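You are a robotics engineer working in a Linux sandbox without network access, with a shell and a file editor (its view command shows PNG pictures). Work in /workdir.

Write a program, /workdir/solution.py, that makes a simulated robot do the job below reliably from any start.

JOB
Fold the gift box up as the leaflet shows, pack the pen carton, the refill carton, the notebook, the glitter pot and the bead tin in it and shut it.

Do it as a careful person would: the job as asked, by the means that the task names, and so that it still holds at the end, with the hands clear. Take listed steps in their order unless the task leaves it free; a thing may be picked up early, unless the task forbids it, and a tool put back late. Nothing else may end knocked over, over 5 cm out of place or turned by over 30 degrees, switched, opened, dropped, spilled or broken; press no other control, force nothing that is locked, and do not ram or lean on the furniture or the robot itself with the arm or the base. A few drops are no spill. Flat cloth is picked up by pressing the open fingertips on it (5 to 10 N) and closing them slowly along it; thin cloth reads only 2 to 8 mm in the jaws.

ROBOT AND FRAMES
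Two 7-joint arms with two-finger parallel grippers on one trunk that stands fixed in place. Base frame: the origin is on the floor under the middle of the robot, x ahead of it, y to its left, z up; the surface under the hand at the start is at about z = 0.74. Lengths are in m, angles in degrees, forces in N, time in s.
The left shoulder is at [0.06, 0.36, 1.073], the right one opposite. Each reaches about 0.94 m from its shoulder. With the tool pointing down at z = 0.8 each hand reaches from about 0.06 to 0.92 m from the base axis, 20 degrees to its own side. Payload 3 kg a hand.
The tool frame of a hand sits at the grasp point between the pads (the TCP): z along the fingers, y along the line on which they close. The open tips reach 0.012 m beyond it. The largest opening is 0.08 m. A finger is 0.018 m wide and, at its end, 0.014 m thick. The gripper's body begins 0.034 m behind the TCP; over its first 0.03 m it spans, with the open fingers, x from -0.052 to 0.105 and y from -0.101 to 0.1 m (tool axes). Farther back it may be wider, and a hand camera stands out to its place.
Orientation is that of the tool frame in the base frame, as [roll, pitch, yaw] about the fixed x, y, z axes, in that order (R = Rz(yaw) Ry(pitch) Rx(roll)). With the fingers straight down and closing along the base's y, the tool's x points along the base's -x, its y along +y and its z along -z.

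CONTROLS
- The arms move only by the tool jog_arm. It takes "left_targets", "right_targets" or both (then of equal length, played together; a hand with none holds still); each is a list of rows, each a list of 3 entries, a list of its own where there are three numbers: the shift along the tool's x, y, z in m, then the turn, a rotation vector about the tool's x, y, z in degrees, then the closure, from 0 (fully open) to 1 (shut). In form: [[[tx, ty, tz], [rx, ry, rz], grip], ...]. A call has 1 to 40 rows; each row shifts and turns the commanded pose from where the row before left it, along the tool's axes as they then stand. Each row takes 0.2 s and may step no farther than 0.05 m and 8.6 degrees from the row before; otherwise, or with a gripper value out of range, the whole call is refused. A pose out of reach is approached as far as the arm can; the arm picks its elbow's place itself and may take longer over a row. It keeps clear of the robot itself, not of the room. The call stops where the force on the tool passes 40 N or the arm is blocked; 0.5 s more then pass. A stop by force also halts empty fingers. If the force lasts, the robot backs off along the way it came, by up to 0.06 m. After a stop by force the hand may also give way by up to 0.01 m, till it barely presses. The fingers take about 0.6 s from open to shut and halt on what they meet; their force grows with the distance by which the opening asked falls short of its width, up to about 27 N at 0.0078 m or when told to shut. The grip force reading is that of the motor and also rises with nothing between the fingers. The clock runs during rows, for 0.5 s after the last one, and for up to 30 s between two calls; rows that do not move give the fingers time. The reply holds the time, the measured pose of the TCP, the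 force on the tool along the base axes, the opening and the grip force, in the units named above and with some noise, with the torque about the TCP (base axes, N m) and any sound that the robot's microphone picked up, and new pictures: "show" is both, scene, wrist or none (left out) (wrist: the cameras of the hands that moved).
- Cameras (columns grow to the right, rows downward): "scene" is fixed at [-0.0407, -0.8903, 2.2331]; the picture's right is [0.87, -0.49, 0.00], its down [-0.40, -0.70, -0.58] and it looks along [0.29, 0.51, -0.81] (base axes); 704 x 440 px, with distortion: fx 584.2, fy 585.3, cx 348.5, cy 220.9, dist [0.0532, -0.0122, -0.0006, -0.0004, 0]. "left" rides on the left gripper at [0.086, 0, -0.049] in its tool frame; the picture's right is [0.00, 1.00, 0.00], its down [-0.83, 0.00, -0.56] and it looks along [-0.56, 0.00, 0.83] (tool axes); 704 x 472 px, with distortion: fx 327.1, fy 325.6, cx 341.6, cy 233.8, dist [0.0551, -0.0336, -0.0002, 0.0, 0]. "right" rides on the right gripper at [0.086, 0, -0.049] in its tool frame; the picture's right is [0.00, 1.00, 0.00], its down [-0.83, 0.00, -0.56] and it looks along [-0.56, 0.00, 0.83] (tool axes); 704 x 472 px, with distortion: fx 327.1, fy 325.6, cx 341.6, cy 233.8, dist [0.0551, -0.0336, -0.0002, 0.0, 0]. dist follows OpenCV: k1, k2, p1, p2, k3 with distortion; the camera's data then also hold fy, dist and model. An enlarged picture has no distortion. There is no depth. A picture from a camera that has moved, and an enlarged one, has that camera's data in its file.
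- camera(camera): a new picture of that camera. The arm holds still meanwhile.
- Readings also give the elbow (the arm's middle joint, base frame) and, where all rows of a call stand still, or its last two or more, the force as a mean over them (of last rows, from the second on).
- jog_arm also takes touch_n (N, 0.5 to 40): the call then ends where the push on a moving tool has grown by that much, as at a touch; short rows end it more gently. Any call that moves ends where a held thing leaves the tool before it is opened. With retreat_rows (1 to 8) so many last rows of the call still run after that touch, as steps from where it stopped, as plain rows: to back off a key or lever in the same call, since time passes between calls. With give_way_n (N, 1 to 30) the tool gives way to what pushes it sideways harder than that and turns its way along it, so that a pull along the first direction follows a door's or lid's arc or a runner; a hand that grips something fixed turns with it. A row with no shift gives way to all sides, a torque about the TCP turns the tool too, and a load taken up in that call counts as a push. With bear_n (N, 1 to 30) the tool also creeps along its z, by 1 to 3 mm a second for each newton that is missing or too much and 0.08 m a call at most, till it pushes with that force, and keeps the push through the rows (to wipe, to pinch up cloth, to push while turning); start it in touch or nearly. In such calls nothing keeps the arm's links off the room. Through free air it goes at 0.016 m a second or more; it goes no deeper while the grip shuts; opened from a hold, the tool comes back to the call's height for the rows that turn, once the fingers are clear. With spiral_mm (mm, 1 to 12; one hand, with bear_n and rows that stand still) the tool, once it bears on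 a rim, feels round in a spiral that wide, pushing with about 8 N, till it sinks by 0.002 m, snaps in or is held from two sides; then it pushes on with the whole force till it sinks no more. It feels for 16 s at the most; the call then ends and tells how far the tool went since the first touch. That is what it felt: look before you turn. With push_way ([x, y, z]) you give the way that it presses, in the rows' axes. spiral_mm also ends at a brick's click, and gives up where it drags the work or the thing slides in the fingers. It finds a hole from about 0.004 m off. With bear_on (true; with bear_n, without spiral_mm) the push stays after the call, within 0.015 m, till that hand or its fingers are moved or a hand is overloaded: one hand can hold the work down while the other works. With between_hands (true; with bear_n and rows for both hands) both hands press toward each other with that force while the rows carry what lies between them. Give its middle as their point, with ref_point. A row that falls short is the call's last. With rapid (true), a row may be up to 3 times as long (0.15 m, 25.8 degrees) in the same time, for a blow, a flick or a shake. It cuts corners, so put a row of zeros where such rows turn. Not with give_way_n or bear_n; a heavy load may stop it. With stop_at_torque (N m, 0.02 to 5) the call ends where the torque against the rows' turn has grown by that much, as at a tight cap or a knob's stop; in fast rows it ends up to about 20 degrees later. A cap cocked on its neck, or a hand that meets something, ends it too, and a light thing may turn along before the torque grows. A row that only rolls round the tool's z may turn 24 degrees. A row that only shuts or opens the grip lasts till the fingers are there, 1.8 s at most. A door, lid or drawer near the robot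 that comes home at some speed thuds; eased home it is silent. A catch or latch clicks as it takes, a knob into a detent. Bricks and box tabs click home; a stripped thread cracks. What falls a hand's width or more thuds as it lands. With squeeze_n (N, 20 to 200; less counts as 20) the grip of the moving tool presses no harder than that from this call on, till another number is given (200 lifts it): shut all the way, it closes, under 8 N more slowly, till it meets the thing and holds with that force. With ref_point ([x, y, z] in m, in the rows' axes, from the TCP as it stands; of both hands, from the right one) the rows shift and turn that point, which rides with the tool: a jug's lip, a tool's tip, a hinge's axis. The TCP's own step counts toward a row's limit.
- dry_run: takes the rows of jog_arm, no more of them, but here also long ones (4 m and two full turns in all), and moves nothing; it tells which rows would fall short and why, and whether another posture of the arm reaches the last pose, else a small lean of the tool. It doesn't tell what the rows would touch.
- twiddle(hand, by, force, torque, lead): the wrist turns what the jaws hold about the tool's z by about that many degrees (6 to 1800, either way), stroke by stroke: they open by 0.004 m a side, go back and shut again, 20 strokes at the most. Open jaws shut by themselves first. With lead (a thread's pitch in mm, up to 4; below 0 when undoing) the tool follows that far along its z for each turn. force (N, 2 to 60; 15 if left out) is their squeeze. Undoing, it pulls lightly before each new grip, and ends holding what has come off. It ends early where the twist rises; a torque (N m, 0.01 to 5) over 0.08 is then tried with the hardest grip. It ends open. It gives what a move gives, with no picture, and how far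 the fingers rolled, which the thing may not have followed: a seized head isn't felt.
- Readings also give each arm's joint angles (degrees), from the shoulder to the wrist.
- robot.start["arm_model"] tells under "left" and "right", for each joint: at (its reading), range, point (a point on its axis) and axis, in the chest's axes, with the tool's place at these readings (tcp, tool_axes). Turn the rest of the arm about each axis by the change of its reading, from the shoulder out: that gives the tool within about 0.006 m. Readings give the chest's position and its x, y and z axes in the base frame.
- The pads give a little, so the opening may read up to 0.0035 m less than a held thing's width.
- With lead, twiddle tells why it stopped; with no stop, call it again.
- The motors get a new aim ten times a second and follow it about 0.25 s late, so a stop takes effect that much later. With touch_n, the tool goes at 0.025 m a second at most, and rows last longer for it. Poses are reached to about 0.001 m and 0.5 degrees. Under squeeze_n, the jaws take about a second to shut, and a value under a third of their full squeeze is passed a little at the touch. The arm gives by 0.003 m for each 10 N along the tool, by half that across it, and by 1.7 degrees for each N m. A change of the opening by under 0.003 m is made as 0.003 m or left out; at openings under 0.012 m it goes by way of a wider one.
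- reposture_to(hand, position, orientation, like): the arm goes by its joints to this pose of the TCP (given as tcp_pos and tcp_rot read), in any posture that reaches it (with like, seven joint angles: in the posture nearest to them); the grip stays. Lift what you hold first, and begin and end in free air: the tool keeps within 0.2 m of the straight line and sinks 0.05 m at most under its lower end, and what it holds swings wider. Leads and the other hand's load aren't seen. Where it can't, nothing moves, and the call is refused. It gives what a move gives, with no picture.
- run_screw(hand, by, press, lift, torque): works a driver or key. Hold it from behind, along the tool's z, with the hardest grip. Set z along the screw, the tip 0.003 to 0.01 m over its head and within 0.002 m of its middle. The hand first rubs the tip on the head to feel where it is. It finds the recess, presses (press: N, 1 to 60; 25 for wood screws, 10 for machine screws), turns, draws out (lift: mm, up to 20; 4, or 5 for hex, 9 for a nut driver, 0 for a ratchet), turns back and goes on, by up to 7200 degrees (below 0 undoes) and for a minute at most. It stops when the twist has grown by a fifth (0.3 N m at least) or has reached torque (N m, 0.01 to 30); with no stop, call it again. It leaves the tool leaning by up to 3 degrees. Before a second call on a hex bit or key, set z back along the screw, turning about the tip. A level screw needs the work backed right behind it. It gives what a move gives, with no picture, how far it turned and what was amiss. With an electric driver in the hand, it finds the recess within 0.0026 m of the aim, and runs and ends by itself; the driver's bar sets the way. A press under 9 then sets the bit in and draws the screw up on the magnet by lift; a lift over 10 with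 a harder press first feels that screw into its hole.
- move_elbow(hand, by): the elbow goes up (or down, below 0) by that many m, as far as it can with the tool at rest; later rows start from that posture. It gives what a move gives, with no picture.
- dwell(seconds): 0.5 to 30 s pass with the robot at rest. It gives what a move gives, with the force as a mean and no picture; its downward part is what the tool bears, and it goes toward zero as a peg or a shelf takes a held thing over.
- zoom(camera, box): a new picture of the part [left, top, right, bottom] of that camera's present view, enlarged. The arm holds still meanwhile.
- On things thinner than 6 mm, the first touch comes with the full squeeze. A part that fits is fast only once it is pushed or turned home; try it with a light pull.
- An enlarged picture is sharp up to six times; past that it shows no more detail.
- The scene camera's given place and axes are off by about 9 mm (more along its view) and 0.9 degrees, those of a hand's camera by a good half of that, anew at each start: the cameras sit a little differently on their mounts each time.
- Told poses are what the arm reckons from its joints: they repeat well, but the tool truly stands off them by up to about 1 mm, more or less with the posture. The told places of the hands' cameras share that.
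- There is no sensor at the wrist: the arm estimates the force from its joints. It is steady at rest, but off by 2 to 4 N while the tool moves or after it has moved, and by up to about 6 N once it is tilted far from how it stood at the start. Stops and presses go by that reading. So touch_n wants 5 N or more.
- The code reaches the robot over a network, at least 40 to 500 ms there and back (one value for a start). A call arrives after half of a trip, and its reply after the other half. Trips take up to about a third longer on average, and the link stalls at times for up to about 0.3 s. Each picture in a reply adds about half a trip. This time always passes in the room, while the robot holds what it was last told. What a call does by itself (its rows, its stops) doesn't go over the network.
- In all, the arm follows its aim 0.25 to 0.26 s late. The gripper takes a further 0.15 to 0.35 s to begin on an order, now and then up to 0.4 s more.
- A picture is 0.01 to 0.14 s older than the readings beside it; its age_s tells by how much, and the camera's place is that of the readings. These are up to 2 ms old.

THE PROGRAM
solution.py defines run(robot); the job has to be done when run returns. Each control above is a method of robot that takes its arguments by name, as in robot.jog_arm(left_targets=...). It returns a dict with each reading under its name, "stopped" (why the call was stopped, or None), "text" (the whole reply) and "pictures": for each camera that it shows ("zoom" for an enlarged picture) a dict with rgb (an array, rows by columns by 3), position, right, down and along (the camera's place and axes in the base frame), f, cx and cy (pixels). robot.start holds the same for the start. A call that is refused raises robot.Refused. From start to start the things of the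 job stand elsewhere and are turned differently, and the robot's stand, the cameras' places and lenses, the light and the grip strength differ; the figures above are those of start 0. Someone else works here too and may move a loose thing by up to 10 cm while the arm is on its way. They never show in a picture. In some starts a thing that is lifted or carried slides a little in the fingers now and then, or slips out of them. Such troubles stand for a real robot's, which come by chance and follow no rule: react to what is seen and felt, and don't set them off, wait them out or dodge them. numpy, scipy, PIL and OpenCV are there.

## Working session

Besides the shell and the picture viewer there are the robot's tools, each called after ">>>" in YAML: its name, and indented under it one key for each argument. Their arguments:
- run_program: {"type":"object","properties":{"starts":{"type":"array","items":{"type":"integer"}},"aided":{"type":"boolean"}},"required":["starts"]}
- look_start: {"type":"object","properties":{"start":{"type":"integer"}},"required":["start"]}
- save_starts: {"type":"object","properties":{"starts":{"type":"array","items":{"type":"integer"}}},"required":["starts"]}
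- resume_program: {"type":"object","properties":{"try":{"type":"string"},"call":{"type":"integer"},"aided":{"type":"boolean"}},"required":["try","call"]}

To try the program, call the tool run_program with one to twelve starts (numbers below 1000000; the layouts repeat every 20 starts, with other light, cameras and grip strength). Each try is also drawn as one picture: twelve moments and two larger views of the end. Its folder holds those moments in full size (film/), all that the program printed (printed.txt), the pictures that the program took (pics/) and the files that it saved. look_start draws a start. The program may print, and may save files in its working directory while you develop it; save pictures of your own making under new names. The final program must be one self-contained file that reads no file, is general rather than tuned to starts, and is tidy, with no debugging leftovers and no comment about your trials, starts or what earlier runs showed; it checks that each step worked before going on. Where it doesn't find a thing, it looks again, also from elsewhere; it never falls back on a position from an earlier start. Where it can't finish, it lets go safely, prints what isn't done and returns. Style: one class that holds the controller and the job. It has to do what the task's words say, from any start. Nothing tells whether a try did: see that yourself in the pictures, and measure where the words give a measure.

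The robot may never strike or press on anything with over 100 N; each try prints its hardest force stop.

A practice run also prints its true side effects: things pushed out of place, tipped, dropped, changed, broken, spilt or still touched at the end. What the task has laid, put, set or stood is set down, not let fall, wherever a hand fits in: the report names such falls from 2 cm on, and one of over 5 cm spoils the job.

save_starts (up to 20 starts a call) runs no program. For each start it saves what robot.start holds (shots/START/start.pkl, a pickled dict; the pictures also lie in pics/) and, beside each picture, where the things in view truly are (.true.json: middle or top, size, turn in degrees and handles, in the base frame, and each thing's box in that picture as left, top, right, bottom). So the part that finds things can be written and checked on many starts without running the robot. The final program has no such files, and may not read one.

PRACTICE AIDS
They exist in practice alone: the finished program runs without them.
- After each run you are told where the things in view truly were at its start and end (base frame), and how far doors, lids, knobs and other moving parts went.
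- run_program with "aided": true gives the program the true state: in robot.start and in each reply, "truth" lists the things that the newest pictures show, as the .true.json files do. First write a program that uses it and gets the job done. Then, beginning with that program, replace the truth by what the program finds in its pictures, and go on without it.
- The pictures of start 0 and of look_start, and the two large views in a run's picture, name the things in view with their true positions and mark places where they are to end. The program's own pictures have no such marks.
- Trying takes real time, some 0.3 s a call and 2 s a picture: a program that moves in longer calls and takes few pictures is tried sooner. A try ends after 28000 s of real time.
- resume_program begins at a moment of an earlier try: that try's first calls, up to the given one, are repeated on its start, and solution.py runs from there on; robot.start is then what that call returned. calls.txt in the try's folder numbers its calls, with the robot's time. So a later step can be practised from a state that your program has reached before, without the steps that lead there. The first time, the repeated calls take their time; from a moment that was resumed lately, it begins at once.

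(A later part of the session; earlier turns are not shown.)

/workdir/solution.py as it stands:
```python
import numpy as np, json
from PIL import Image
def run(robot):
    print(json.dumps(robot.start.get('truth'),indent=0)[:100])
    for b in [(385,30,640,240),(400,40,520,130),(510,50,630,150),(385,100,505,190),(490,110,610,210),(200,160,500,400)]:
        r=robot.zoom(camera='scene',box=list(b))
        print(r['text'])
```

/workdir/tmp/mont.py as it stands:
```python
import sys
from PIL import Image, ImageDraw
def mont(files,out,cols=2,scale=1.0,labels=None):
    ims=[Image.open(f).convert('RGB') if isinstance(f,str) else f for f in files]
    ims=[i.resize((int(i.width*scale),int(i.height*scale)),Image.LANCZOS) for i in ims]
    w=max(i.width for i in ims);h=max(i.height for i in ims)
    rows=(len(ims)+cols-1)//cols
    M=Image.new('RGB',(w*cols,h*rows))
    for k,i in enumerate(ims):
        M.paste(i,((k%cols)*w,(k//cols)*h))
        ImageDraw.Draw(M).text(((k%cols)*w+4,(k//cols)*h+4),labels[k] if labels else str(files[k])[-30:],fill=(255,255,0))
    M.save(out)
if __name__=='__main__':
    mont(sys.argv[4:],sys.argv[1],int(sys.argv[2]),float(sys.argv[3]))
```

>>> run_program:
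  starts: [2]
  aided: true

```text
start 2: the program ran to its end; ended at 2 s after 6 calls; force stops 0; side effects: none; picture: runs/002_start2/film.png
truly, at the start (base frame, m): gift box middle [0.554, -0.027, 0.741], turned 166.0 degrees; pen carton middle [0.619, 0.377, 0.768], turned -62.0 degrees; gift box inside top [0.554, -0.029, 0.743], turned 166.0 degrees; refill carton middle [0.565, 0.357, 0.766], turned -59.0 degrees; notebook middle [0.465, 0.343, 0.766], turned -56.0 degrees; glitter pot middle [0.533, 0.276, 0.767], turned -60.0 degrees; bead tin middle [0.469, 0.238, 0.767], turned -60.0 degrees; gift box right side middle [0.442, 0.001, 0.741], turned to 0.0 degrees (shut 90.0, open 0.0); gift box right back ear middle [0.413, -0.115, 0.741], turned to 0.0 degrees (shut 90.0, open 0.0); gift box back wall middle [0.525, -0.144, 0.741], turned to -0.0 degrees (shut 90.0, open 0.0); order board middle [0.528, 0.325, 0.749], turned -60.0 degrees; gift box right front ear middle [0.473, 0.12, 0.741], turned to -0.0 degrees (shut 90.0, open 0.0); gift box front wall middle [0.584, 0.09, 0.741], turned to -0.0 degrees (shut 90.0, open 0.0); gift box left side middle [0.667, -0.056, 0.741], turned to 0.0 degrees (shut 90.0, open 0.0); gift box left back ear middle [0.637, -0.172, 0.741], turned to 0.0 degrees (shut 90.0, open 0.0); gift box right lid wing middle [0.393, -0.233, 0.741], turned to 0.0 degrees (shut 90.0, open 0.0)
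truly, at the end (base frame, m): gift box middle [0.554, -0.027, 0.741], turned 166.0 degrees; pen carton middle [0.619, 0.377, 0.768], turned -62.0 degrees; gift box inside top [0.554, -0.029, 0.743], turned 166.0 degrees; refill carton middle [0.565, 0.357, 0.766], turned -59.0 degrees; notebook middle [0.465, 0.343, 0.766], turned -56.0 degrees; glitter pot middle [0.533, 0.276, 0.767], turned -60.0 degrees; bead tin middle [0.469, 0.238, 0.767], turned -60.0 degrees; gift box right side middle [0.442, 0.001, 0.741], turned to 0.0 degrees (shut 90.0, open 0.0); gift box right back ear middle [0.413, -0.115, 0.741], turned to 0.0 degrees (shut 90.0, open 0.0); gift box back wall middle [0.525, -0.144, 0.741], turned to -0.0 degrees (shut 90.0, open 0.0); order board middle [0.528, 0.325, 0.749], turned -60.0 degrees; gift box right front ear middle [0.473, 0.12, 0.741], turned to -0.0 degrees (shut 90.0, open 0.0); gift box front wall middle [0.584, 0.09, 0.741], turned to -0.0 degrees (shut 90.0, open 0.0); gift box left side middle [0.667, -0.056, 0.741], turned to 0.0 degrees (shut 90.0, open 0.0); gift box left back ear middle [0.637, -0.172, 0.741], turned to 0.0 degrees (shut 90.0, open 0.0); gift box right lid wing middle [0.393, -0.233, 0.741], turned to 0.0 degrees (shut 90.0, open 0.0)
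truly, parts that move: gift box right side turns from 90 (shut) to 0 (open) degrees: 0 at the start, 0 to 0 on the way, 0 at the end; gift box right back ear turns from 90 (shut) to 0 (open) degrees: 0 at the start, 0 to 0 on the way, 0 at the end; gift box back wall turns from 90 (shut) to 0 (open) degrees: -0 at the start, -0 to -0 on the way, -0 at the end; gift box right front ear turns from 90 (shut) to 0 (open) degrees: -0 at the start, -0 to -0 on the way, -0 at the end; gift box front wall turns from 90 (shut) to 0 (open) degrees: -0 at the start, -0 to -0 on the way, -0 at the end; gift box left side turns from 90 (shut) to 0 (open) degrees: 0 at the start, 0 to 0 on the way, 0 at the end; gift box left back ear turns from 90 (shut) to 0 (open) degrees: 0 at the start, 0 to 0 on the way, 0 at the end; gift box right lid wing turns from 90 (shut) to 0 (open) degrees: 0 at the start, 0 to 0 on the way, 0 at the end
[
{
"name": "gift box",
"centre": [
0.554,
-0.027,
0.741
],
"size": [
0.183,
0.193,
0.003
],
"yaw": 
2.12 times; it has an f, cx and cy of its own
4.96 times; it has an f, cx and cy of its own
4.46 times; it has an f, cx and cy of its own
4.93 times; it has an f, cx and cy of its own
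4.45 times; it has an f, cx and cy of its own
1.85 times; it has an f, cx and cy of its own
```

```bash
cd /workdir; ls -R runs/002_start2; cat runs/002_start2/calls.txt; python3 tmp/mont.py tmp/m.png 2 1.2 runs/002_start2/pics/00[1-6]*.png
```

```text
runs/002_start2:
calls.txt
film
film.png
pics
printed.txt
solution.py

runs/002_start2/film:
00_0s.png
01_0s.png
02_0s.png
03_0s.png
04_0s.png
05_0s.png
06_2s.png
07_2s.png
08_2s.png
09_2s.png
10_2s.png
11_2s.png

runs/002_start2/pics:
000_left.json
000_left.png
000_right.json
000_right.png
000_scene.json
000_scene.png
001_zoom.json
001_zoom.png
002_zoom.json
002_zoom.png
003_zoom.json
003_zoom.png
004_zoom.json
004_zoom.png
005_zoom.json
005_zoom.png
006_zoom.json
006_zoom.png
1 0.1 s zoom
2 0.4 s zoom
3 0.6 s zoom
4 0.9 s zoom
5 1.1 s zoom
6 1.4 s zoom
```

View /workdir/tmp/m.png

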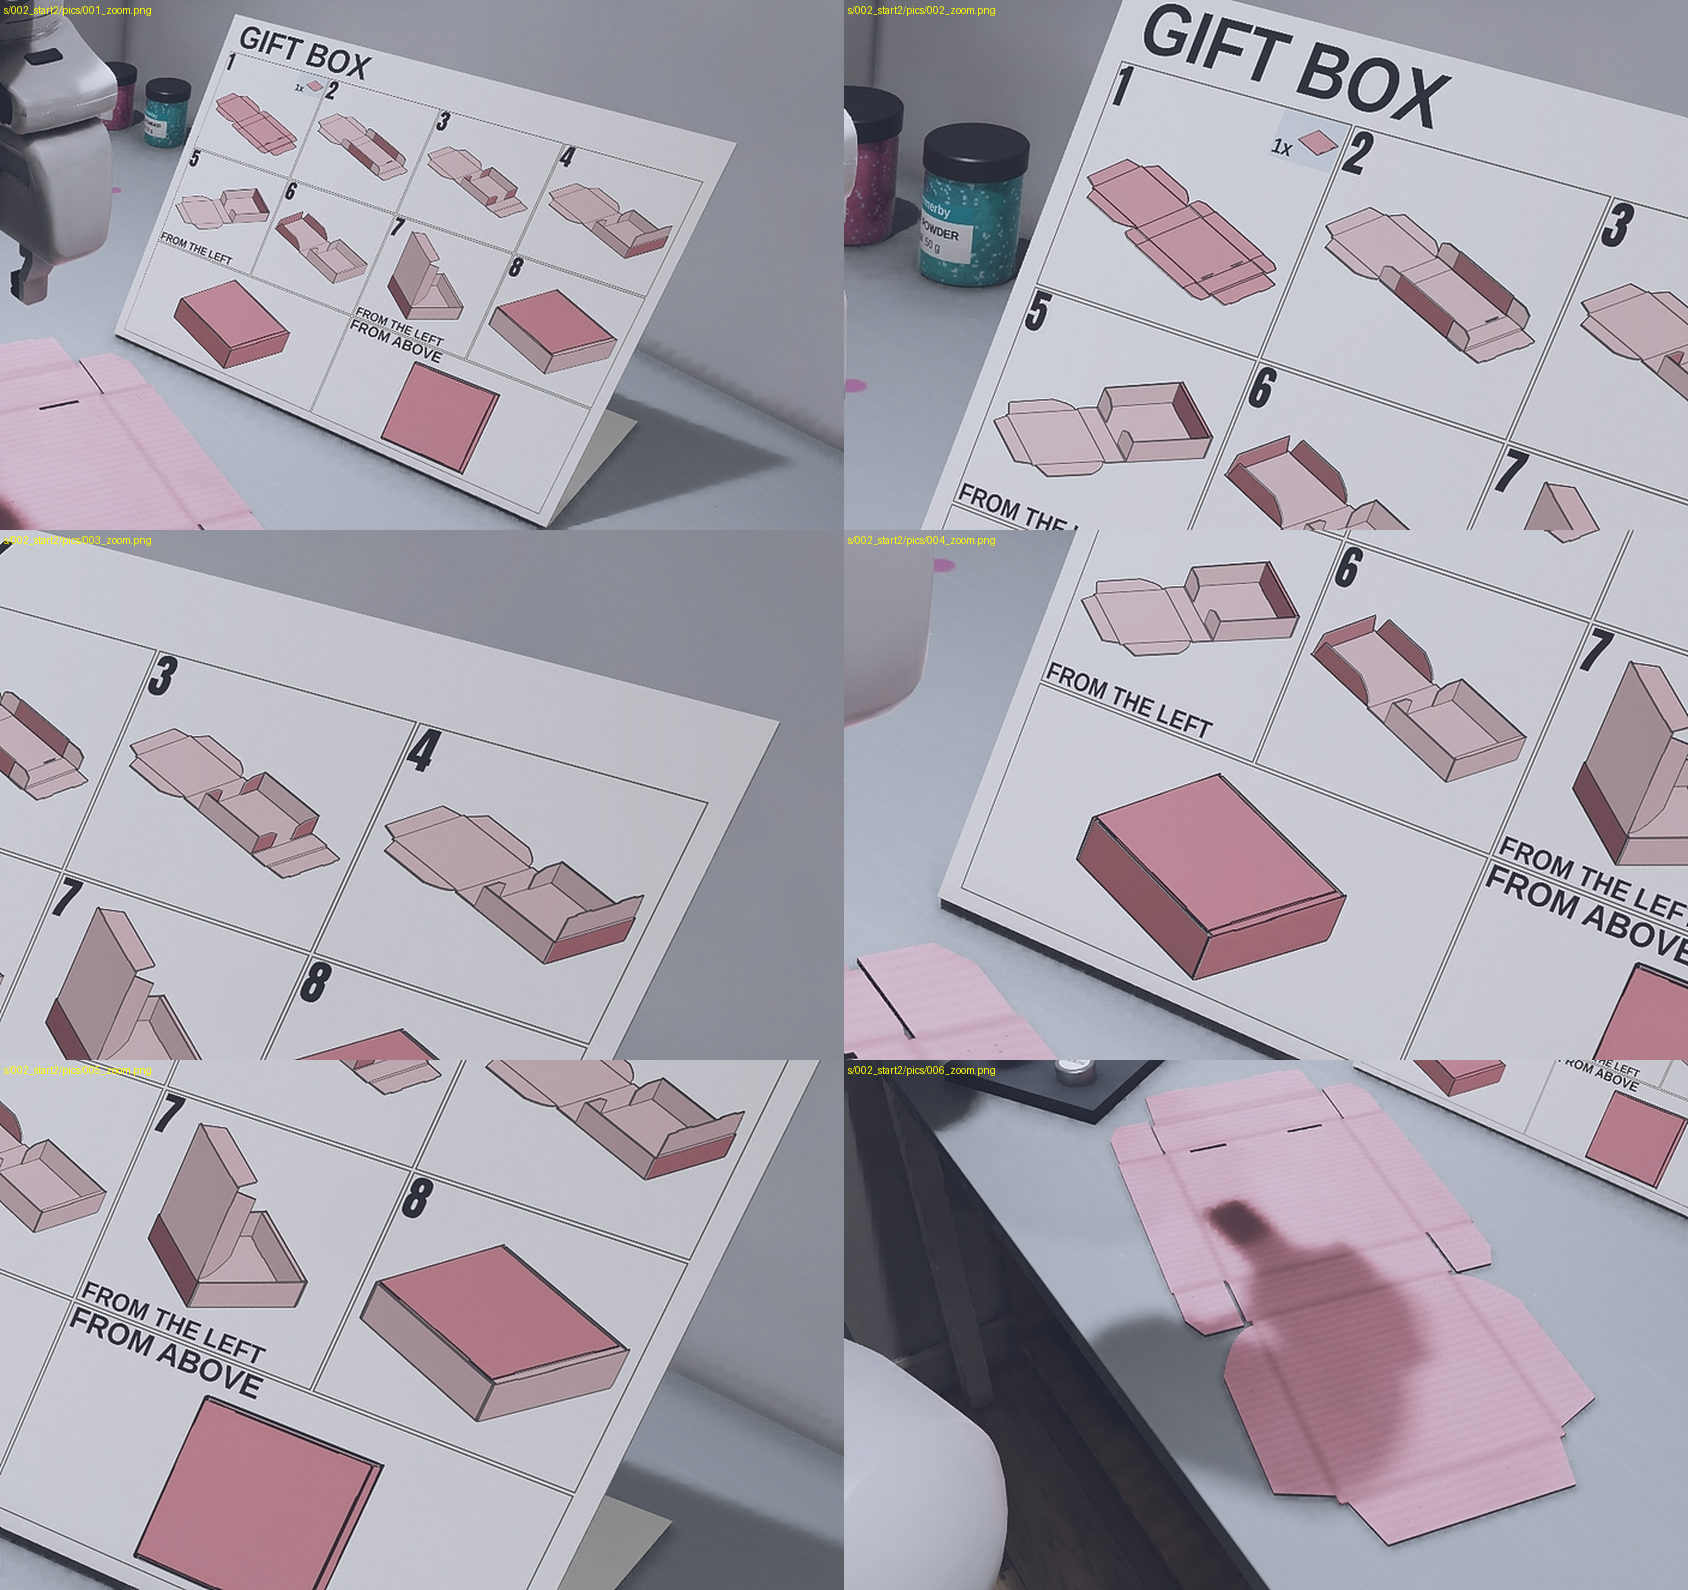

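```bash
cd /workdir; python3 - <<'E'
import json,pickle,numpy as np
from collections import defaultdict
D=defaultdict(list)
for s in range(20):
    T={}
    for c in ['scene','left','right']:
        for t in json.load(open(f'shots/{s}/pics/000_{c}.true.json'))['things']:
            T[t['name']]=t
    b=T['gift box']; a=np.radians(b['yaw']+180)
    R=np.array([[np.cos(a),-np.sin(a),0],[np.sin(a),np.cos(a),0],[0,0,1]])
    o=np.array(b['centre']); o[2]=0.74
    f=lambda p:(np.array(p)-o)@R
    for n,t in T.items():
        if 'pivot' in t:
            D[n+' c'].append(f(t['centre'])); D[n+' piv'].append(f(t['pivot'])); D[n+' ax'].append(np.array(t['axis'])@R)
            if 'handles' in t: D[n+' h'].append(f(t['handles'][0]))
            D[n+' so'].append(t['shut_open'])
    D['inside'].append(f(T['gift box inside']['top']))
    if 'gift box leaflet' in T: print(s,'leaflet',f(T['gift box leaflet']['centre']).round(3),(T['gift box leaflet']['yaw']-b['yaw']+360)%360-180, end=' ')
    d=pickle.load(open(f'shots/{s}/start.pkl','rb'))
    print(s,d['left_tcp_pos'],d['right_tcp_pos'],d['left_tcp_rot'],d['right_tcp_rot'],d['chest position'],np.round(d['pictures']['scene']['position'],2), b['foot_top_z'])
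for k in sorted(D): print(k,len(D[k]),(np.mean(D[k],0)*1000).round(1),(np.std(D[k],0)*1000).round(1))
print(d['pictures']['left'].keys())
E
python3 tmp/mont.py tmp/m.png 4 0.7 $(for i in $(seq 0 19); do echo shots/$i/pics/000_right.png; done)
```

```text
0 leaflet [0.242 0.195 0.133] -63.0 0 [0.4723, 0.4537, 1.0536] [0.6009, -0.0041, 1.0146] [-179.9, 0.0, 179.9] [-180.0, 0.0, -180.0] [0.0001, -0.0001, 1.0731] [-0.04 -0.89  2.23] [0.74, 0.743]
1 leaflet [ 0.235 -0.059  0.133] -93.0 1 [0.445, 0.3141, 0.9919] [0.5589, -0.1503, 1.0739] [-180.0, 0.0, 179.9] [-180.0, 0.0, 180.0] [0.0, -0.0001, 1.0731] [-0.03 -0.67  1.55] [0.74, 0.743]
2 [0.4279, 0.3855, 0.9907] [0.4811, -0.0641, 0.9826] [-179.9, 0.1, -179.9] [180.0, 0.0, 180.0] [-0.0, 0.0002, 1.0731] [ 0.1  -0.65  1.35] [0.74, 0.743]
3 leaflet [0.31  0.031 0.133] -86.0 3 [0.4871, 0.2802, 1.0153] [0.6213, -0.1716, 1.0635] [-180.0, 0.0, -179.8] [-180.0, 0.0, -179.9] [-0.0002, -0.0, 1.073] [ 0.04 -0.7   1.42] [0.74, 0.743]
4 leaflet [0.372 0.04  0.133] -123.0 4 [0.5352, 0.2318, 1.0119] [0.6213, -0.1722, 1.0607] [-180.0, 0.0, -180.0] [-180.0, 0.0, 180.0] [-0.0001, 0.0001, 1.0729] [0.19 0.08 1.8 ] [0.74, 0.743]
5 [0.4407, 0.3124, 1.0169] [0.4092, -0.0332, 1.0751] [180.0, -0.1, -179.9] [180.0, 0.0, 180.0] [0.0002, 0.0001, 1.0728] [ 0.23 -0.73  1.5 ] [0.74, 0.743]
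6 [0.5415, 0.3299, 0.9735] [0.5335, -0.1661, 1.0023] [180.0, 0.0, -180.0] [-180.0, 0.0, -180.0] [0.0001, 0.0001, 1.0732] [ 0.22 -0.76  1.52] [0.74, 0.743]
7 [0.5133, 0.2609, 0.9778] [0.4799, -0.0718, 1.0441] [180.0, 0.0, -180.0] [-180.0, 0.0, -180.0] [-0.0001, 0.0001, 1.073] [ 0.19 -0.81  1.5 ] [0.74, 0.743]
8 leaflet [0.273 0.135 0.133] -86.0 8 [0.4137, 0.3787, 1.0103] [0.578, 0.0075, 1.0585] [-180.0, 0.0, 180.0] [180.0, 0.0, -180.0] [0.0001, 0.0001, 1.073] [ 0.12 -0.67  1.52] [0.74, 0.743]
9 [0.4339, 0.5132, 0.9878] [0.5561, 0.0213, 0.9987] [-180.0, 0.1, -180.0] [-180.0, 0.0, 180.0] [0.0, 0.0, 1.0729] [ 0.24 -1.28  2.04] [0.74, 0.743]
10 leaflet [0.326 0.011 0.133] -88.0 10 [0.5842, 0.3388, 1.0552] [0.643, -0.1566, 1.0027] [-180.0, 0.0, -179.9] [-180.0, 0.0, 180.0] [0.0002, 0.0, 1.073] [ 0.22 -0.68  1.62] [0.74, 0.743]
11 [0.429, 0.4234, 1.0696] [0.5525, -0.0, 1.0463] [180.0, 0.0, -179.9] [-180.0, 0.0, -179.9] [-0.0001, 0.0001, 1.0729] [-0.1  -0.87  1.57] [0.74, 0.743]
12 [0.4694, 0.3888, 1.0132] [0.5063, -0.1101, 0.9987] [180.0, 0.0, -180.0] [180.0, 0.0, 180.0] [-0.0002, 0.0002, 1.0732] [ 0.52 -0.76  1.51] [0.74, 0.743]
13 [0.4202, 0.4564, 1.0434] [0.4811, -0.064, 1.033] [-179.9, 0.1, 180.0] [180.0, 0.0, 180.0] [-0.0002, 0.0001, 1.073] [ 0.3  -0.88  1.77] [0.74, 0.743]
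14 [0.4711, 0.2367, 1.0054] [0.5911, -0.1759, 1.0755] [180.0, 0.0, 180.0] [180.0, 0.1, 180.0] [0.0001, -0.0, 1.0731] [ 0.28 -0.66  1.51] [0.74, 0.743]
15 leaflet [ 0.262 -0.148  0.133] -97.0 15 [0.5231, 0.3201, 1.0514] [0.4783, -0.0811, 1.0759] [-180.0, 0.0, -179.9] [179.9, 0.0, 179.9] [0.0001, 0.0, 1.073] [-0.03  0.26  1.64] [0.74, 0.743]
16 [0.5376, 0.2738, 1.0519] [0.5149, -0.0806, 1.0209] [-180.0, 0.0, -180.0] [180.0, 0.0, 180.0] [-0.0001, -0.0001, 1.0731] [ 0.4  -0.89  1.38] [0.74, 0.743]
17 leaflet [0.324 0.007 0.133] -100.0 17 [0.4565, 0.41, 1.0616] [0.5376, -0.0263, 1.0281] [180.0, 0.0, -180.0] [-180.0, 0.0, -180.0] [0.0, -0.0001, 1.073] [ 0.22 -0.61  1.7 ] [0.74, 0.743]
18 [0.4736, 0.2602, 1.0718] [0.5172, -0.1328, 0.9977] [-180.0, 0.0, 180.0] [180.0, 0.0, -180.0] [0.0001, 0.0, 1.073] [ 0.19 -1.48  1.78] [0.74, 0.743]
19 leaflet [ 0.326 -0.16   0.133] -90.0 19 [0.4813, 0.2904, 0.9789] [0.6296, -0.235, 1.025] [180.0, -0.1, -180.0] [180.0, -0.1, -180.0] [0.0, 0.0002, 1.073] [ 0.06 -0.8   1.43] [0.74, 0.743]
gift box back wall ax 16 [-1.0002e+03 -2.0000e-01  0.0000e+00] [2.8 5.6 0. ]
gift box back wall c 16 [ 1.000e-01 -1.208e+02  1.000e+00] [0.6 0.4 0. ]
gift box back wall piv 16 [ -0.1 -96.6   1. ] [0.5 0.4 0. ]
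gift box back wall so 16 [90000.     0.] [0. 0.]
gift box front wall ax 19 [1000.7   -0.     0. ] [2.4 5.3 0. ]
gift box front wall c 19 [  0.2 120.8   1. ] [0.6 0.3 0. ]
gift box front wall piv 19 [ 0.1 96.6  1. ] [0.7 0.4 0. ]
gift box front wall so 19 [90000.     0.] [0. 0.]
gift box inner wall ax 16 [1.0002e+03 1.0000e-01 0.0000e+00] [2.5 4.8 0. ]
gift box inner wall c 16 [  0.3 175.2   1. ] [0.9 0.4 0. ]
gift box inner wall h 16 [1.000e-01 1.907e+02 1.000e+00] [0.8 0.4 0. ]
gift box inner wall piv 16 [  0.2 151.2   1. ] [0.8 0.4 0. ]
gift box inner wall so 16 [90000.     0.] [0. 0.]
gift box left back ear ax 13 [-1.0002e+03 -3.0000e-01  0.0000e+00] [2.8 6.1 0. ]
gift box left back ear c 13 [ 115.7 -120.3    1. ] [0.6 0.6 0. ]
gift box left back ear h 13 [ 105.8 -140.7    1. ] [0.7 0.6 0. ]
gift box left back ear piv 13 [116.4 -93.3   1. ] [0.4 0.6 0. ]
gift box left back ear so 13 [90000.     0.] [0. 0.]
gift box left front ear ax 14 [ 1.0001e+03 -3.0000e-01  0.0000e+00] [2.5 5.  0. ]
gift box left front ear c 14 [115.7 122.2   1. ] [0.7 0.5 0. ]
gift box left front ear h 14 [106.  145.1   1. ] [0.8 0.5 0. ]
gift box left front ear piv 14 [116.5  92.9   1. ] [0.4 0.6 0. ]
gift box left front ear so 14 [90000.     0.] [0. 0.]
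gift box left lid wing ax 1 [  -4. -995.    0.] [0. 0. 0.]
gift box left lid wing c 1 [ 104.5 -240.2    1. ] [0. 0. 0.]
gift box left lid wing h 1 [ 117.4 -250.6    1. ] [0. 0. 0.]
gift box left lid wing piv 1 [  85.8 -236.3    1. ] [0. 0. 0.]
gift box left lid wing so 1 [90000.     0.] [0. 0.]
gift box left side ax 19 [-3.0000e-01 -1.0005e+03  0.0000e+00] [5.3 2.7 0. ]
gift box left side c 19 [115.6  -0.2   1. ] [0.4 0.5 0. ]
gift box left side piv 19 [91.6 -0.1  1. ] [0.5 0.5 0. ]
gift box left side so 19 [90000.     0.] [0. 0.]
gift box lid ax 3 [-9.987e+02 -5.000e-01  0.000e+00] [4.2 6.3 0. ]
gift box lid c 3 [  -0.7 -236.     1. ] [1.5 0.1 0. ]
gift box lid piv 3 [  -0.5 -144.4    1. ] [0.9 0.3 0. ]
gift box lid so 3 [90000.     0.] [0. 0.]
gift box right back ear ax 7 [-1.0011e+03  2.0000e-01  0.0000e+00] [2.6 5.2 0. ]
gift box right back ear c 7 [-115.5 -120.2    1. ] [0.6 0.7 0. ]
gift box right back ear h 7 [-111.4 -140.6    1. ] [0.6 0.8 0. ]
gift box right back ear piv 7 [-116.1  -93.3    1. ] [0.5 0.8 0. ]
gift box right back ear so 7 [90000.     0.] [0. 0.]
gift box right front ear ax 12 [ 1.0006e+03 -6.0000e-01  0.0000e+00] [2.4 4.3 0. ]
gift box right front ear c 12 [-115.2  122.7    1. ] [0.8 0.6 0. ]
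gift box right front ear h 12 [-111.   145.5    1. ] [0.7 0.7 0. ]
gift box right front ear piv 12 [-116.1   93.5    1. ] [0.7 0.7 0. ]
gift box right front ear so 12 [90000.     0.] [0. 0.]
gift box right lid wing ax 4 [   1.4 1001.4    0. ] [6.5 3.1 0. ]
gift box right lid wing c 4 [-106.3 -239.2    1. ] [1.2 0.9 0. ]
gift box right lid wing h 4 [-119.6 -250.1    1. ] [1.4 1.  0. ]
gift box right lid wing piv 4 [ -87.5 -236.2    1. ] [1.5 0.6 0. ]
gift box right lid wing so 4 [90000.     0.] [0. 0.]
gift box right side ax 14 [  -0.  1000.3    0. ] [4.3 2.4 0. ]
gift box right side c 14 [-115.7    0.2    1. ] [0.4 0.6 0. ]
gift box right side piv 14 [-91.5   0.2   1. ] [0.4 0.5 0. ]
gift box right side so 14 [90000.     0.] [0. 0.]
gift box wall top ax 16 [1.0008e+03 1.0000e-01 0.0000e+00] [2.3 4.8 0. ]
gift box wall top c 16 [  0.  148.1   1. ] [0.9 0.2 0. ]
gift box wall top piv 16 [1.000e-01 1.447e+02 1.000e+00] [0.7 0.3 0. ]
gift box wall top so 16 [90000.     0.] [0. 0.]
inside 20 [ 0.  -1.6  3. ] [0.4 0.5 0. ]
dict_keys(['position', 'right', 'down', 'along', 'f', 'cx', 'cy', 'fy', 'dist', 'model', 'age_s', 'rgb'])
```

View /workdir/runs/002_start2/film.png

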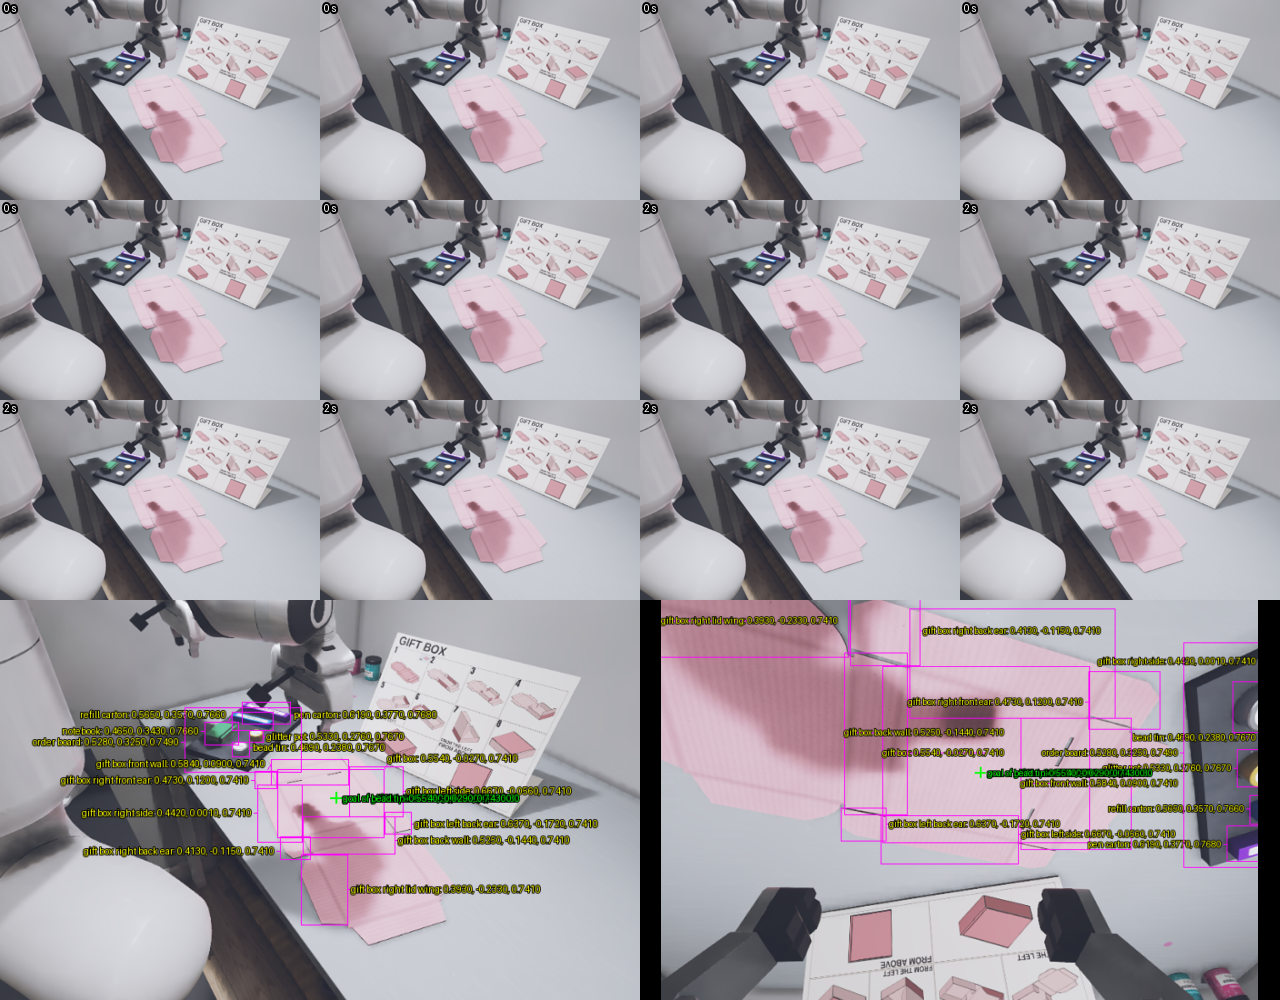

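```bash
mkdir -p /workdir/dev; cd /workdir; cat > dev/lib.py <<'E'
import json, math, pickle
import numpy as np, cv2
from scipy.spatial.transform import Rotation as Rot
np.set_printoptions(precision=4,suppress=True,linewidth=200)
def rx(a): return Rot.from_euler('x',a,degrees=True).as_matrix()
def ry(a): return Rot.from_euler('y',a,degrees=True).as_matrix()
def rz(a): return Rot.from_euler('z',a,degrees=True).as_matrix()
DOWN=np.diag([-1.,1,-1])
V=lambda *a: np.array(a,float)
class Dev:
    def __init__(s,robot,frame=None):
        s.r=robot; s.last=robot.start; s.cmd={}; s.grip={}; s.T={}; s.n=0
        for h in('left','right'):
            s.cmd[h]=s.meas(h); s.grip[h]=float(np.clip(1-robot.start[h+'_width']/0.08,0,1))
            if s.grip[h]<0.01: s.grip[h]=0.
            if s.grip[h]>0.98: s.grip[h]=1.
        s.note(robot.start)
        if frame is not None: s.setframe(*frame)
        elif 'gift box' in s.T: s.truthframe()
    def setframe(s,x,y,yaw): s.o=V(x,y,0.74); s.B=rz(yaw); s.yaw=yaw
    def truthframe(s):
        b=s.T['gift box']; s.setframe(b['centre'][0],b['centre'][1],(b['yaw']+360)%360-180)
    def note(s,r):
        if 'left_tcp_pos' in r and 'right_tcp_pos' in r: s.last=r
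        else: s.last={**s.last,**r}
        t=r.get('truth')
        if t:
            s.fresh=[x['name'] for x in t]
            for x in t: s.T[x['name']]=x
        return r
    def meas(s,h):
        return V(*s.last[h+'_tcp_pos']),Rot.from_euler('xyz',s.last[h+'_tcp_rot'],degrees=True).as_matrix()
    def W(s,p): return s.o+s.B@(np.array(p,float)/1000)
    def L(s,p): return 1000*s.B.T@(np.array(p,float)-s.o)
    def tip(s,h):
        p,R=s.meas(h); return s.L(p+R@V(0,0,0.012))
    def pose(s,p,R,off=(0,0,12)):
        """tool point off (mm) at box point p (mm), R in box axes"""
        Rw=s.B@R; return s.W(p)-Rw@(np.array(off,float)/1000),Rw
    def path(s,h,way,v,w):
        p,R=s.cmd[h]; g=s.grip[h]; out=[]
        for q in way:
            p2,R2=q[0],q[1]; g2=q[2] if len(q)>2 and q[2] is not None else g
            rv=Rot.from_matrix(R.T@R2).as_rotvec()
            n=max(1,math.ceil(np.linalg.norm(p2-p)/(v*0.2)-1e-6),math.ceil(np.degrees(np.linalg.norm(rv))/(w*0.2)-1e-6))
            for k in range(1,n+1): out.append((p+(p2-p)*k/n,R@Rot.from_rotvec(rv*k/n).as_matrix(),g2))
            p,R,g=p2,R2,g2
        return out
    def move(s,left=None,right=None,v=0.2,w=40,quiet=True,**o):
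        P={h:s.path(h,way,v,w) for h,way in(('left',left),('right',right)) if way}
        n=max(len(p) for p in P.values())
        for h in P: P[h]+= [P[h][-1]]*(n-len(P[h]))
        for i in range(0,n,40):
            a={}
            for h in P:
                p,R=s.cmd[h]; rows=[]
                for p2,R2,g in P[h][i:i+40]:
                    rows.append([(R.T@(p2-p)).tolist(),Rot.from_matrix(R.T@R2).as_rotvec(degrees=True).tolist(),float(g)]); p,R=p2,R2
                a[h+'_targets']=rows; s.cmd[h]=(p,R); s.grip[h]=g
            r=s.note(s.r.jog_arm(**a,**o)); s.n+=1
            if not quiet: print(r['text'])
            if r['stopped']:
                print('  call',s.n,'stopped:',r['stopped'])
                for h in P: s.cmd[h]=s.meas(h)
                return r
            for h in P:
                e=np.linalg.norm(s.meas(h)[0]-s.cmd[h][0])
                if e>0.004: print('  call',s.n,h,'off by',round(e,4))
        return r
    def state(s,tag=''):
        print(tag,'n',s.n,'t',s.last['time_s'],' '.join(f"{h[0]} tip {s.tip(h).round(1)} F {(s.B.T@V(*s.last[h+'_wrist_force'])).round(1)} w {s.last[h+'_width']}" for h in('left','right')))
    def angles(s,tag=''):
        b=s.T['gift box']
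        print(tag,'n',s.n,'box',s.L(b['centre']).round(0),round((b['yaw']-s.yaw+360)%360-180,1),'tilt',b['tilt'],{n[9:]:s.T[n]['now'] for n in s.fresh if 'now' in s.T[n] and abs(s.T[n]['now'])>0.5})
    def cam(s,c):
        s.n+=1; return s.note(s.r.camera(camera=c))['pictures'][c]
    def zoomat(s,c,pw,half):
        k=s.camd(c); d=pw-V(*k['position']); z=d@V(*k['along'])
        u=k['cx']+k['f']*(d@V(*k['right']))/z; vv=k['cy']+k['f']*(d@V(*k['down']))/z; r=k['f']*half/z
        H,W=k['rgb'].shape[:2]; a=H/W
        s.n+=1
        return s.note(s.r.zoom(camera=c,box=[max(0,u-r),max(0,vv-r*a),min(W,u+r),min(H,vv+r*a)]))['pictures']['zoom']
    def camd(s,c):
        if c=='scene':
            if not hasattr(s,'sc'): s.sc=s.r.start.get('pictures',{}).get('scene') or s.cam('scene')
            return s.sc
        p,R=s.meas(c)
        return dict(position=p+R@V(.086,0,-.049),right=R@V(0,1,0),down=R@V(-.827,0,-.562),along=R@V(-.562,0,.827),f=327,cx=342,cy=234,rgb=np.zeros((472,704)))
    def snap(s,tag='',p=(0,0,20),half=0.25,c='scene'):
        s.zoomat(c,s.W(p),half); s.angles(tag)
E
cat > dev/mk.sh <<'E'
#!/bin/bash
cat /workdir/dev/lib.py - > /workdir/solution.py
E
chmod +x dev/mk.sh
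dev/mk.sh <<'E'
def run(robot):
    d=Dev(robot)
    print(d.o,d.yaw)
    r=d.move(right=[d.pose((-20,40,230),DOWN@ry(25))],quiet=False)
    d.cam('right')
    print(json.dumps([t for t in d.T.values() if 'lid' in t['name'] or 'tuck' in t['name']]))
    d.move(right=[d.pose((-20,-220,230),DOWN@ry(25))])
    d.cam('right')
    print(d.fresh)
    for n,t in d.T.items():
        if 'pivot' in t: print(n,d.L(t['centre']),d.L(t['pivot']),[d.L(h) for h in t.get('handles',[])])
    d.move(right=[d.pose((0,-30,150),DOWN)],left=[d.pose((0,250,170),rx(-60)@rz(-90)@DOWN)])
    d.cam('left')
    d.move(right=[d.pose((0,-30,150),rz(90)@DOWN)+(1,)])
    d.cam('left')
    d.state()
E
```

```text
(no output)
```

>>> run_program:
  starts: [3]
  aided: true

```text
start 3: the program ran to its end; ended at 13 s after 8 calls; force stops 0; side effects: none; picture: runs/003_start3/film.png
truly, at the start (base frame, m): gift box middle [0.533, -0.169, 0.741], turned 174.0 degrees; pen carton middle [0.501, 0.206, 0.768], turned 99.0 degrees; gift box inside top [0.533, -0.171, 0.743], turned 174.0 degrees; refill carton middle [0.559, 0.207, 0.766], turned 102.0 degrees; notebook middle [0.657, 0.188, 0.766], turned 105.0 degrees; glitter pot middle [0.615, 0.275, 0.767], turned 101.0 degrees; bead tin middle [0.688, 0.289, 0.767], turned 101.0 degrees; order board middle [0.604, 0.227, 0.749], turned 101.0 degrees; gift box left side middle [0.648, -0.181, 0.741], turned to 0.0 degrees (shut 90.0, open 0.0); gift box leaflet middle [0.845, -0.171, 0.873], turned -92.0 degrees; gift box left front ear middle [0.66, -0.059, 0.741], turned to -0.0 degrees (shut 90.0, open 0.0); gift box left back ear middle [0.636, -0.3, 0.741], turned to 0.0 degrees (shut 90.0, open 0.0);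 gift box front wall middle [0.545, -0.049, 0.741], turned to -0.0 degrees (shut 90.0, open 0.0); gift box back wall middle [0.521, -0.29, 0.741], turned to -0.0 degrees (shut 90.0, open 0.0); gift box wall top middle [0.547, -0.022, 0.741], turned to -0.0 degrees (shut 90.0, open 0.0); gift box inner wall middle [0.55, 0.005, 0.741], turned to 0.0 degrees (shut 90.0, open 0.0)
truly, at the end (base frame, m): gift box middle [0.533, -0.169, 0.741], turned 174.0 degrees; pen carton middle [0.501, 0.206, 0.768], turned 99.0 degrees; gift box inside top [0.533, -0.171, 0.743], turned 174.0 degrees; refill carton middle [0.559, 0.207, 0.766], turned 102.0 degrees; notebook middle [0.657, 0.188, 0.766], turned 105.0 degrees; glitter pot middle [0.615, 0.275, 0.767], turned 101.0 degrees; bead tin middle [0.688, 0.289, 0.767], turned 101.0 degrees; gift box back wall middle [0.521, -0.29, 0.741], turned to -0.0 degrees (shut 90.0, open 0.0); gift box inner wall middle [0.55, 0.005, 0.741], turned to 0.0 degrees (shut 90.0, open 0.0); gift box left side middle [0.648, -0.181, 0.741], turned to 0.0 degrees (shut 90.0, open 0.0); gift box right side middle [0.418, -0.158, 0.741], turned to 0.0 degrees (shut 90.0, open 0.0); gift box wall top middle [0.547, -0.022, 0.741], turned to -0.0 degrees (shut 90.0, open 0.0); gift box left back ear middle [0.636, -0.3, 0.741], turned to 0.0 degrees (shut 90.0, open 0.0); gift box right back ear middle [0.406, -0.278, 0.741], turned to 0.0 degrees (shut 90.0, open 0.0); gift box front wall middle [0.545, -0.049, 0.741], turned to -0.0 degrees (shut 90.0, open 0.0); order board middle [0.604, 0.227, 0.749], turned 101.0 degrees
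truly, parts that move: gift box left side turns from 90 (shut) to 0 (open) degrees: 0 at the start, 0 to 0 on the way, 0 at the end; gift box left front ear turns from 90 (shut) to 0 (open) degrees: -0 at the start, -0 to -0 on the way, -0 at the end; gift box left back ear turns from 90 (shut) to 0 (open) degrees: 0 at the start, 0 to 0 on the way, 0 at the end; gift box front wall turns from 90 (shut) to 0 (open) degrees: -0 at the start, -0 to -0 on the way, -0 at the end; gift box back wall turns from 90 (shut) to 0 (open) degrees: -0 at the start, -0 to -0 on the way, -0 at the end; gift box wall top turns from 90 (shut) to 0 (open) degrees: -0 at the start, -0 to -0 on the way, -0 at the end; gift box inner wall turns from 90 (shut) to 0 (open) degrees: 0 at the start, 0 to 0 on the way, 0 at the end; gift box right side turns from 90 (shut) to 0 (open) degrees: 0 at the start, 0 to 0 on the way, 0 at the end
e: 0.0
left_joint angles: [4.5, -15.4, 6.0, 144.3, 2.1, 51.0, 9.1]
left_elbow: [0.054, 0.352, 1.399]
right_tcp_pos: [0.5225, -0.1278, 0.9806]
right_tcp_rot: [-179.9, -25.0, 173.9]
right_wrist_force: [0.2, 0.3, 0.0]
right_moment: [-0.17, -0.12, 0.1]
right_width: 0.08
right_finger_force: 0.1
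right_joint angles: [14.4, 13.4, 8.6, 112.8, 10.2, 76.3, 24.8]
right_elbow: [0.2049, -0.3101, 1.3611]
right joints allow a turn about the tool's z of: [90.0, -240.0]
chest position: [-0.0001, 0.0001, 1.073]
chest axes: [[1.0, 0.0001, -0.0001], [-0.0001, 1.0, -0.0001], [0.0001, 0.0001, 1.0]]
[]
['gift box', 'pen carton', 'gift box inside', 'refill carton', 'notebook', 'glitter pot', 'bead tin', 'gift box lid', 'gift box right lid wing', 'gift box back wall', 'gift box left lid wing', 'gift box lid flap', 'gift box right back ear', 'gift box left back ear', 'order board', 'gift box right side']
gift box left side [115.6244   0.0865   1.    ] [91.4422  0.5614  1.    ] []
gift box left front ear [114.8061 122.6725   1.    ] [115.8484  93.6223   1.    ] [array([104.3413, 145.7048,   1.    ])]
gift box left back ear [ 116.129  -119.5159    1.    ] [116.3948 -93.3448   1.    ] [array([ 106.2853, -140.6607,    1.    ])]
gift box front wall [ -0.6092 120.597    1.    ] [-1.084  96.4149  1.    ] []
gift box back wall [   0.7137 -121.5915    1.    ] [  0.0895 -96.5194   1.    ] []
gift box wall top [ -1.4424 147.6581   1.    ] [ -1.1288 144.6746   1.    ] []
gift box inner wall [ -1.2811 174.8238   1.    ] [ -0.7614 150.7462   1.    ] [array([ -0.86  , 189.9507,   1.    ])]
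gift box right side [-115.5198   -1.081     1.    ] [-91.4422  -0.5614   1.    ] []
gift box right front ear [-116.338  121.505    1.   ] [-117.2848   92.2457    1.    ] [array([-112.6705,  144.0116,    1.    ])]
gift box lid [   1.6902 -236.1168    1.    ] [   1.1288 -144.6746    1.    ] []
gift box right lid wing [-104.4608 -240.2352    1.    ] [ -85.6694 -237.2546    1.    ] [array([-117.3389, -251.6438,    1.    ])]
gift box left lid wing [ 107.5784 -239.0646    1.    ] [  88.1598 -236.078     1.    ] [array([ 120.767 , -249.7445,    1.    ])]
gift box lid flap [   2.3531 -347.6585    1.    ] [   2.2516 -327.559     1.    ] [array([   1.6184, -359.8019,    1.    ])]
gift box right back ear [-114.9107 -121.678     1.    ] [-115.7439  -94.6169    1.    ] [array([-110.8311, -141.3594,    1.    ])]
 n 8 t 12.4 l tip [  0.3 249.8 170. ] F [-0.4  3.2  1.3] w 0.08 r tip [  0.1 -29.2 149.5] F [ 0.8  1.1 -1.4] w 0.0
```

```bash
cd /workdir; ls runs/003_start3/pics/*.png;  python3 tmp/mont.py tmp/m.png 2 1.1 runs/003_start3/pics/00[1-9]*.png
```

```text
runs/003_start3/pics/000_left.png
runs/003_start3/pics/000_right.png
runs/003_start3/pics/000_scene.png
runs/003_start3/pics/002_right.png
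runs/003_start3/pics/004_right.png
runs/003_start3/pics/007_left.png
runs/003_start3/pics/009_left.png
```

View /workdir/tmp/m.png

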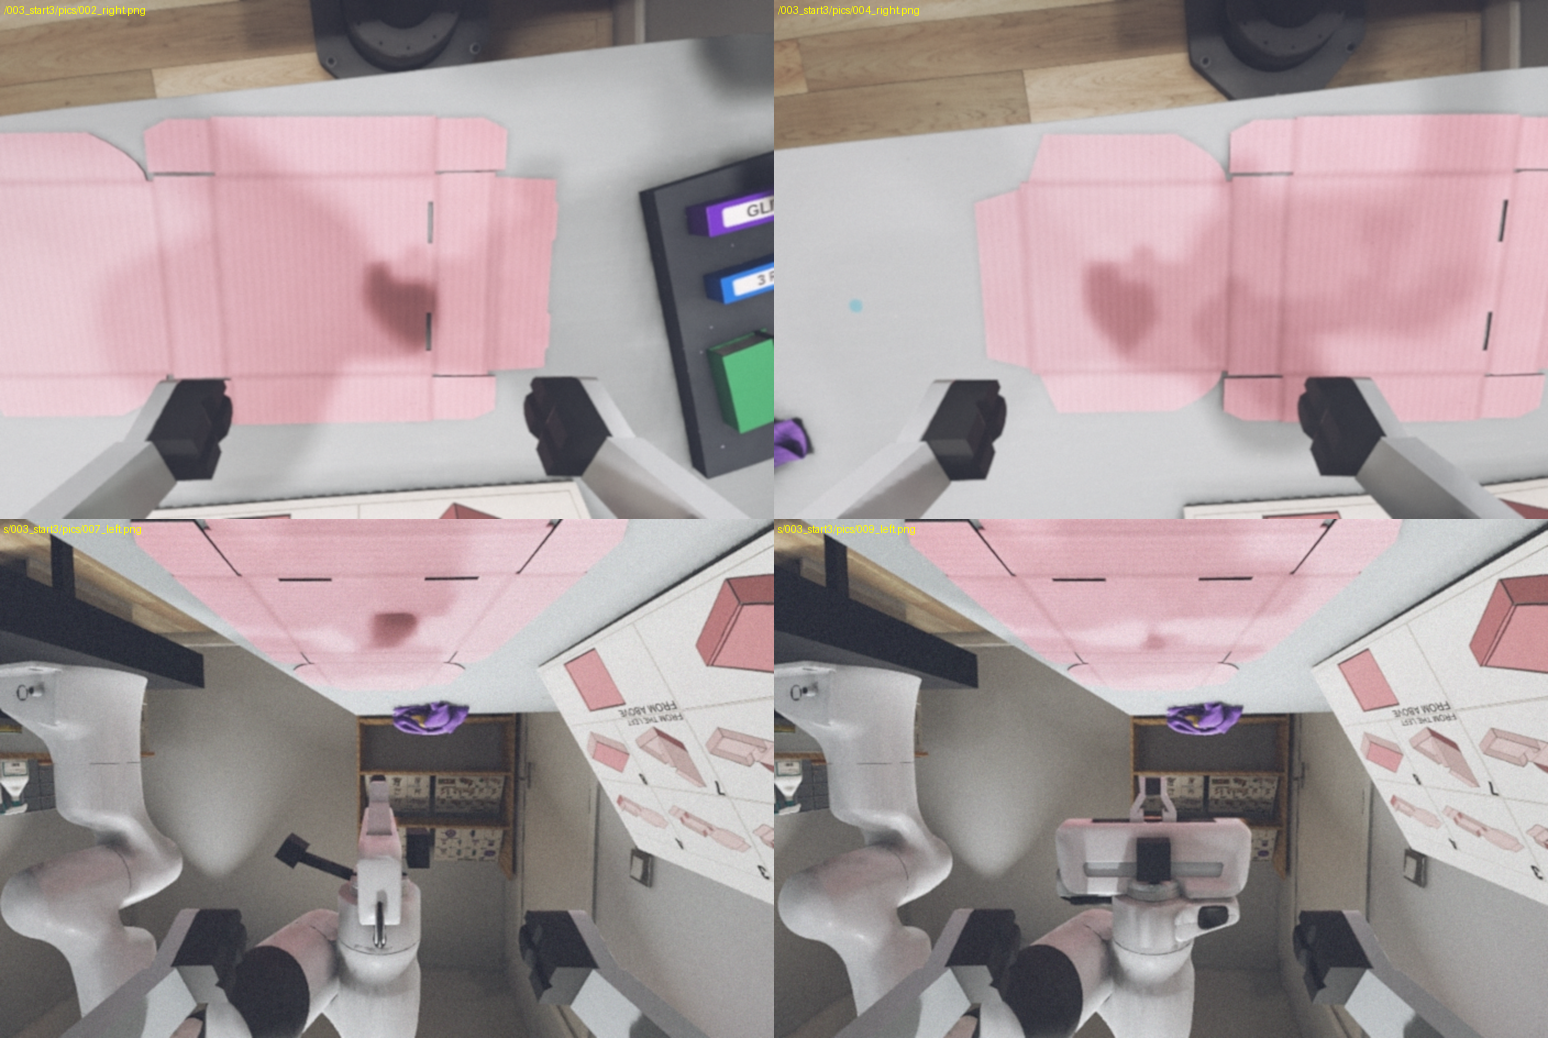

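```bash
cd /workdir; cat > dev/vis.py <<'E'
import json,numpy as np,cv2
from PIL import Image
def load(f):
    k=json.load(open(f.replace('.png','.json'))); k['rgb']=np.array(Image.open(f).convert('RGB')); return k
def proj(k,P):
    d=np.asarray(P,float)-np.array(k['position']); z=d@np.array(k['along'])
    x=d@np.array(k['right'])/z; y=d@np.array(k['down'])/z
    if k.get('dist'):
        k1,k2,p1,p2,k3=k['dist']; r2=x*x+y*y; f=1+k1*r2+k2*r2*r2+k3*r2**3
        x,y=x*f+2*p1*x*y+p2*(r2+2*x*x),y*f+p1*(r2+2*y*y)+2*p2*x*y
    return np.stack([k['cx']+k['f']*x,k['cy']+k.get('fy',k['f'])*y],-1)
def rect(k,o,yaw,X,Y,z,res):
    """image rows: X increasing downward, cols: Y increasing right"""
    a=np.radians(yaw); xs=np.arange(X[0],X[1],res); ys=np.arange(Y[0],Y[1],res)
    xx,yy=np.meshgrid(xs,ys,indexing='ij')
    P=np.stack([o[0]+(np.cos(a)*xx-np.sin(a)*yy)/1000,o[1]+(np.sin(a)*xx+np.cos(a)*yy)/1000,np.full_like(xx,z)],-1)
    uv=proj(k,P).astype(np.float32)
    return cv2.remap(k['rgb'],uv[...,0],uv[...,1],cv2.INTER_CUBIC)
def grid(im,X,Y,res,step=20):
    im=im.copy()
    for x in range(int(X[0]),int(X[1]),step):
        r=int((x-X[0])/res); cv2.putText(im,str(x),(0,r+4),0,0.35,(0,0,255))
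        for y in range(int(Y[0]),int(Y[1]),step):
            c=int((y-Y[0])/res); cv2.circle(im,(c,r),1,(0,0,255),-1)
    for y in range(int(Y[0]),int(Y[1]),step): cv2.putText(im,str(y),(int((y-Y[0])/res)-12,10),0,0.35,(0,0,255))
    return im
E
dev/mk.sh <<'E'
def run(robot):
    d=Dev(robot)
    Rv=DOWN@ry(34.2)
    for y in (100,-90,-280):
        d.move(right=[d.pose((-5,y,210),Rv,(86,0,-49))])
        d.cam('right')
    d.move(right=[d.pose((0,-30,150),DOWN)],left=[d.pose((0,130,150),rx(-56)@rz(-90)@DOWN,(86,0,-49))])
    d.zoomat('left',d.W((0,-30,190)),0.14)
    d.zoomat('left',d.W((0,-30,170)),0.05)
    d.move(right=[d.pose((0,-30,150),rz(90)@DOWN)+(0.7,)])
    d.zoomat('left',d.W((0,-30,190)),0.14)
    d.zoomat('left',d.W((0,-30,170)),0.05)
    d.state()
E
```

```text
(no output)
```

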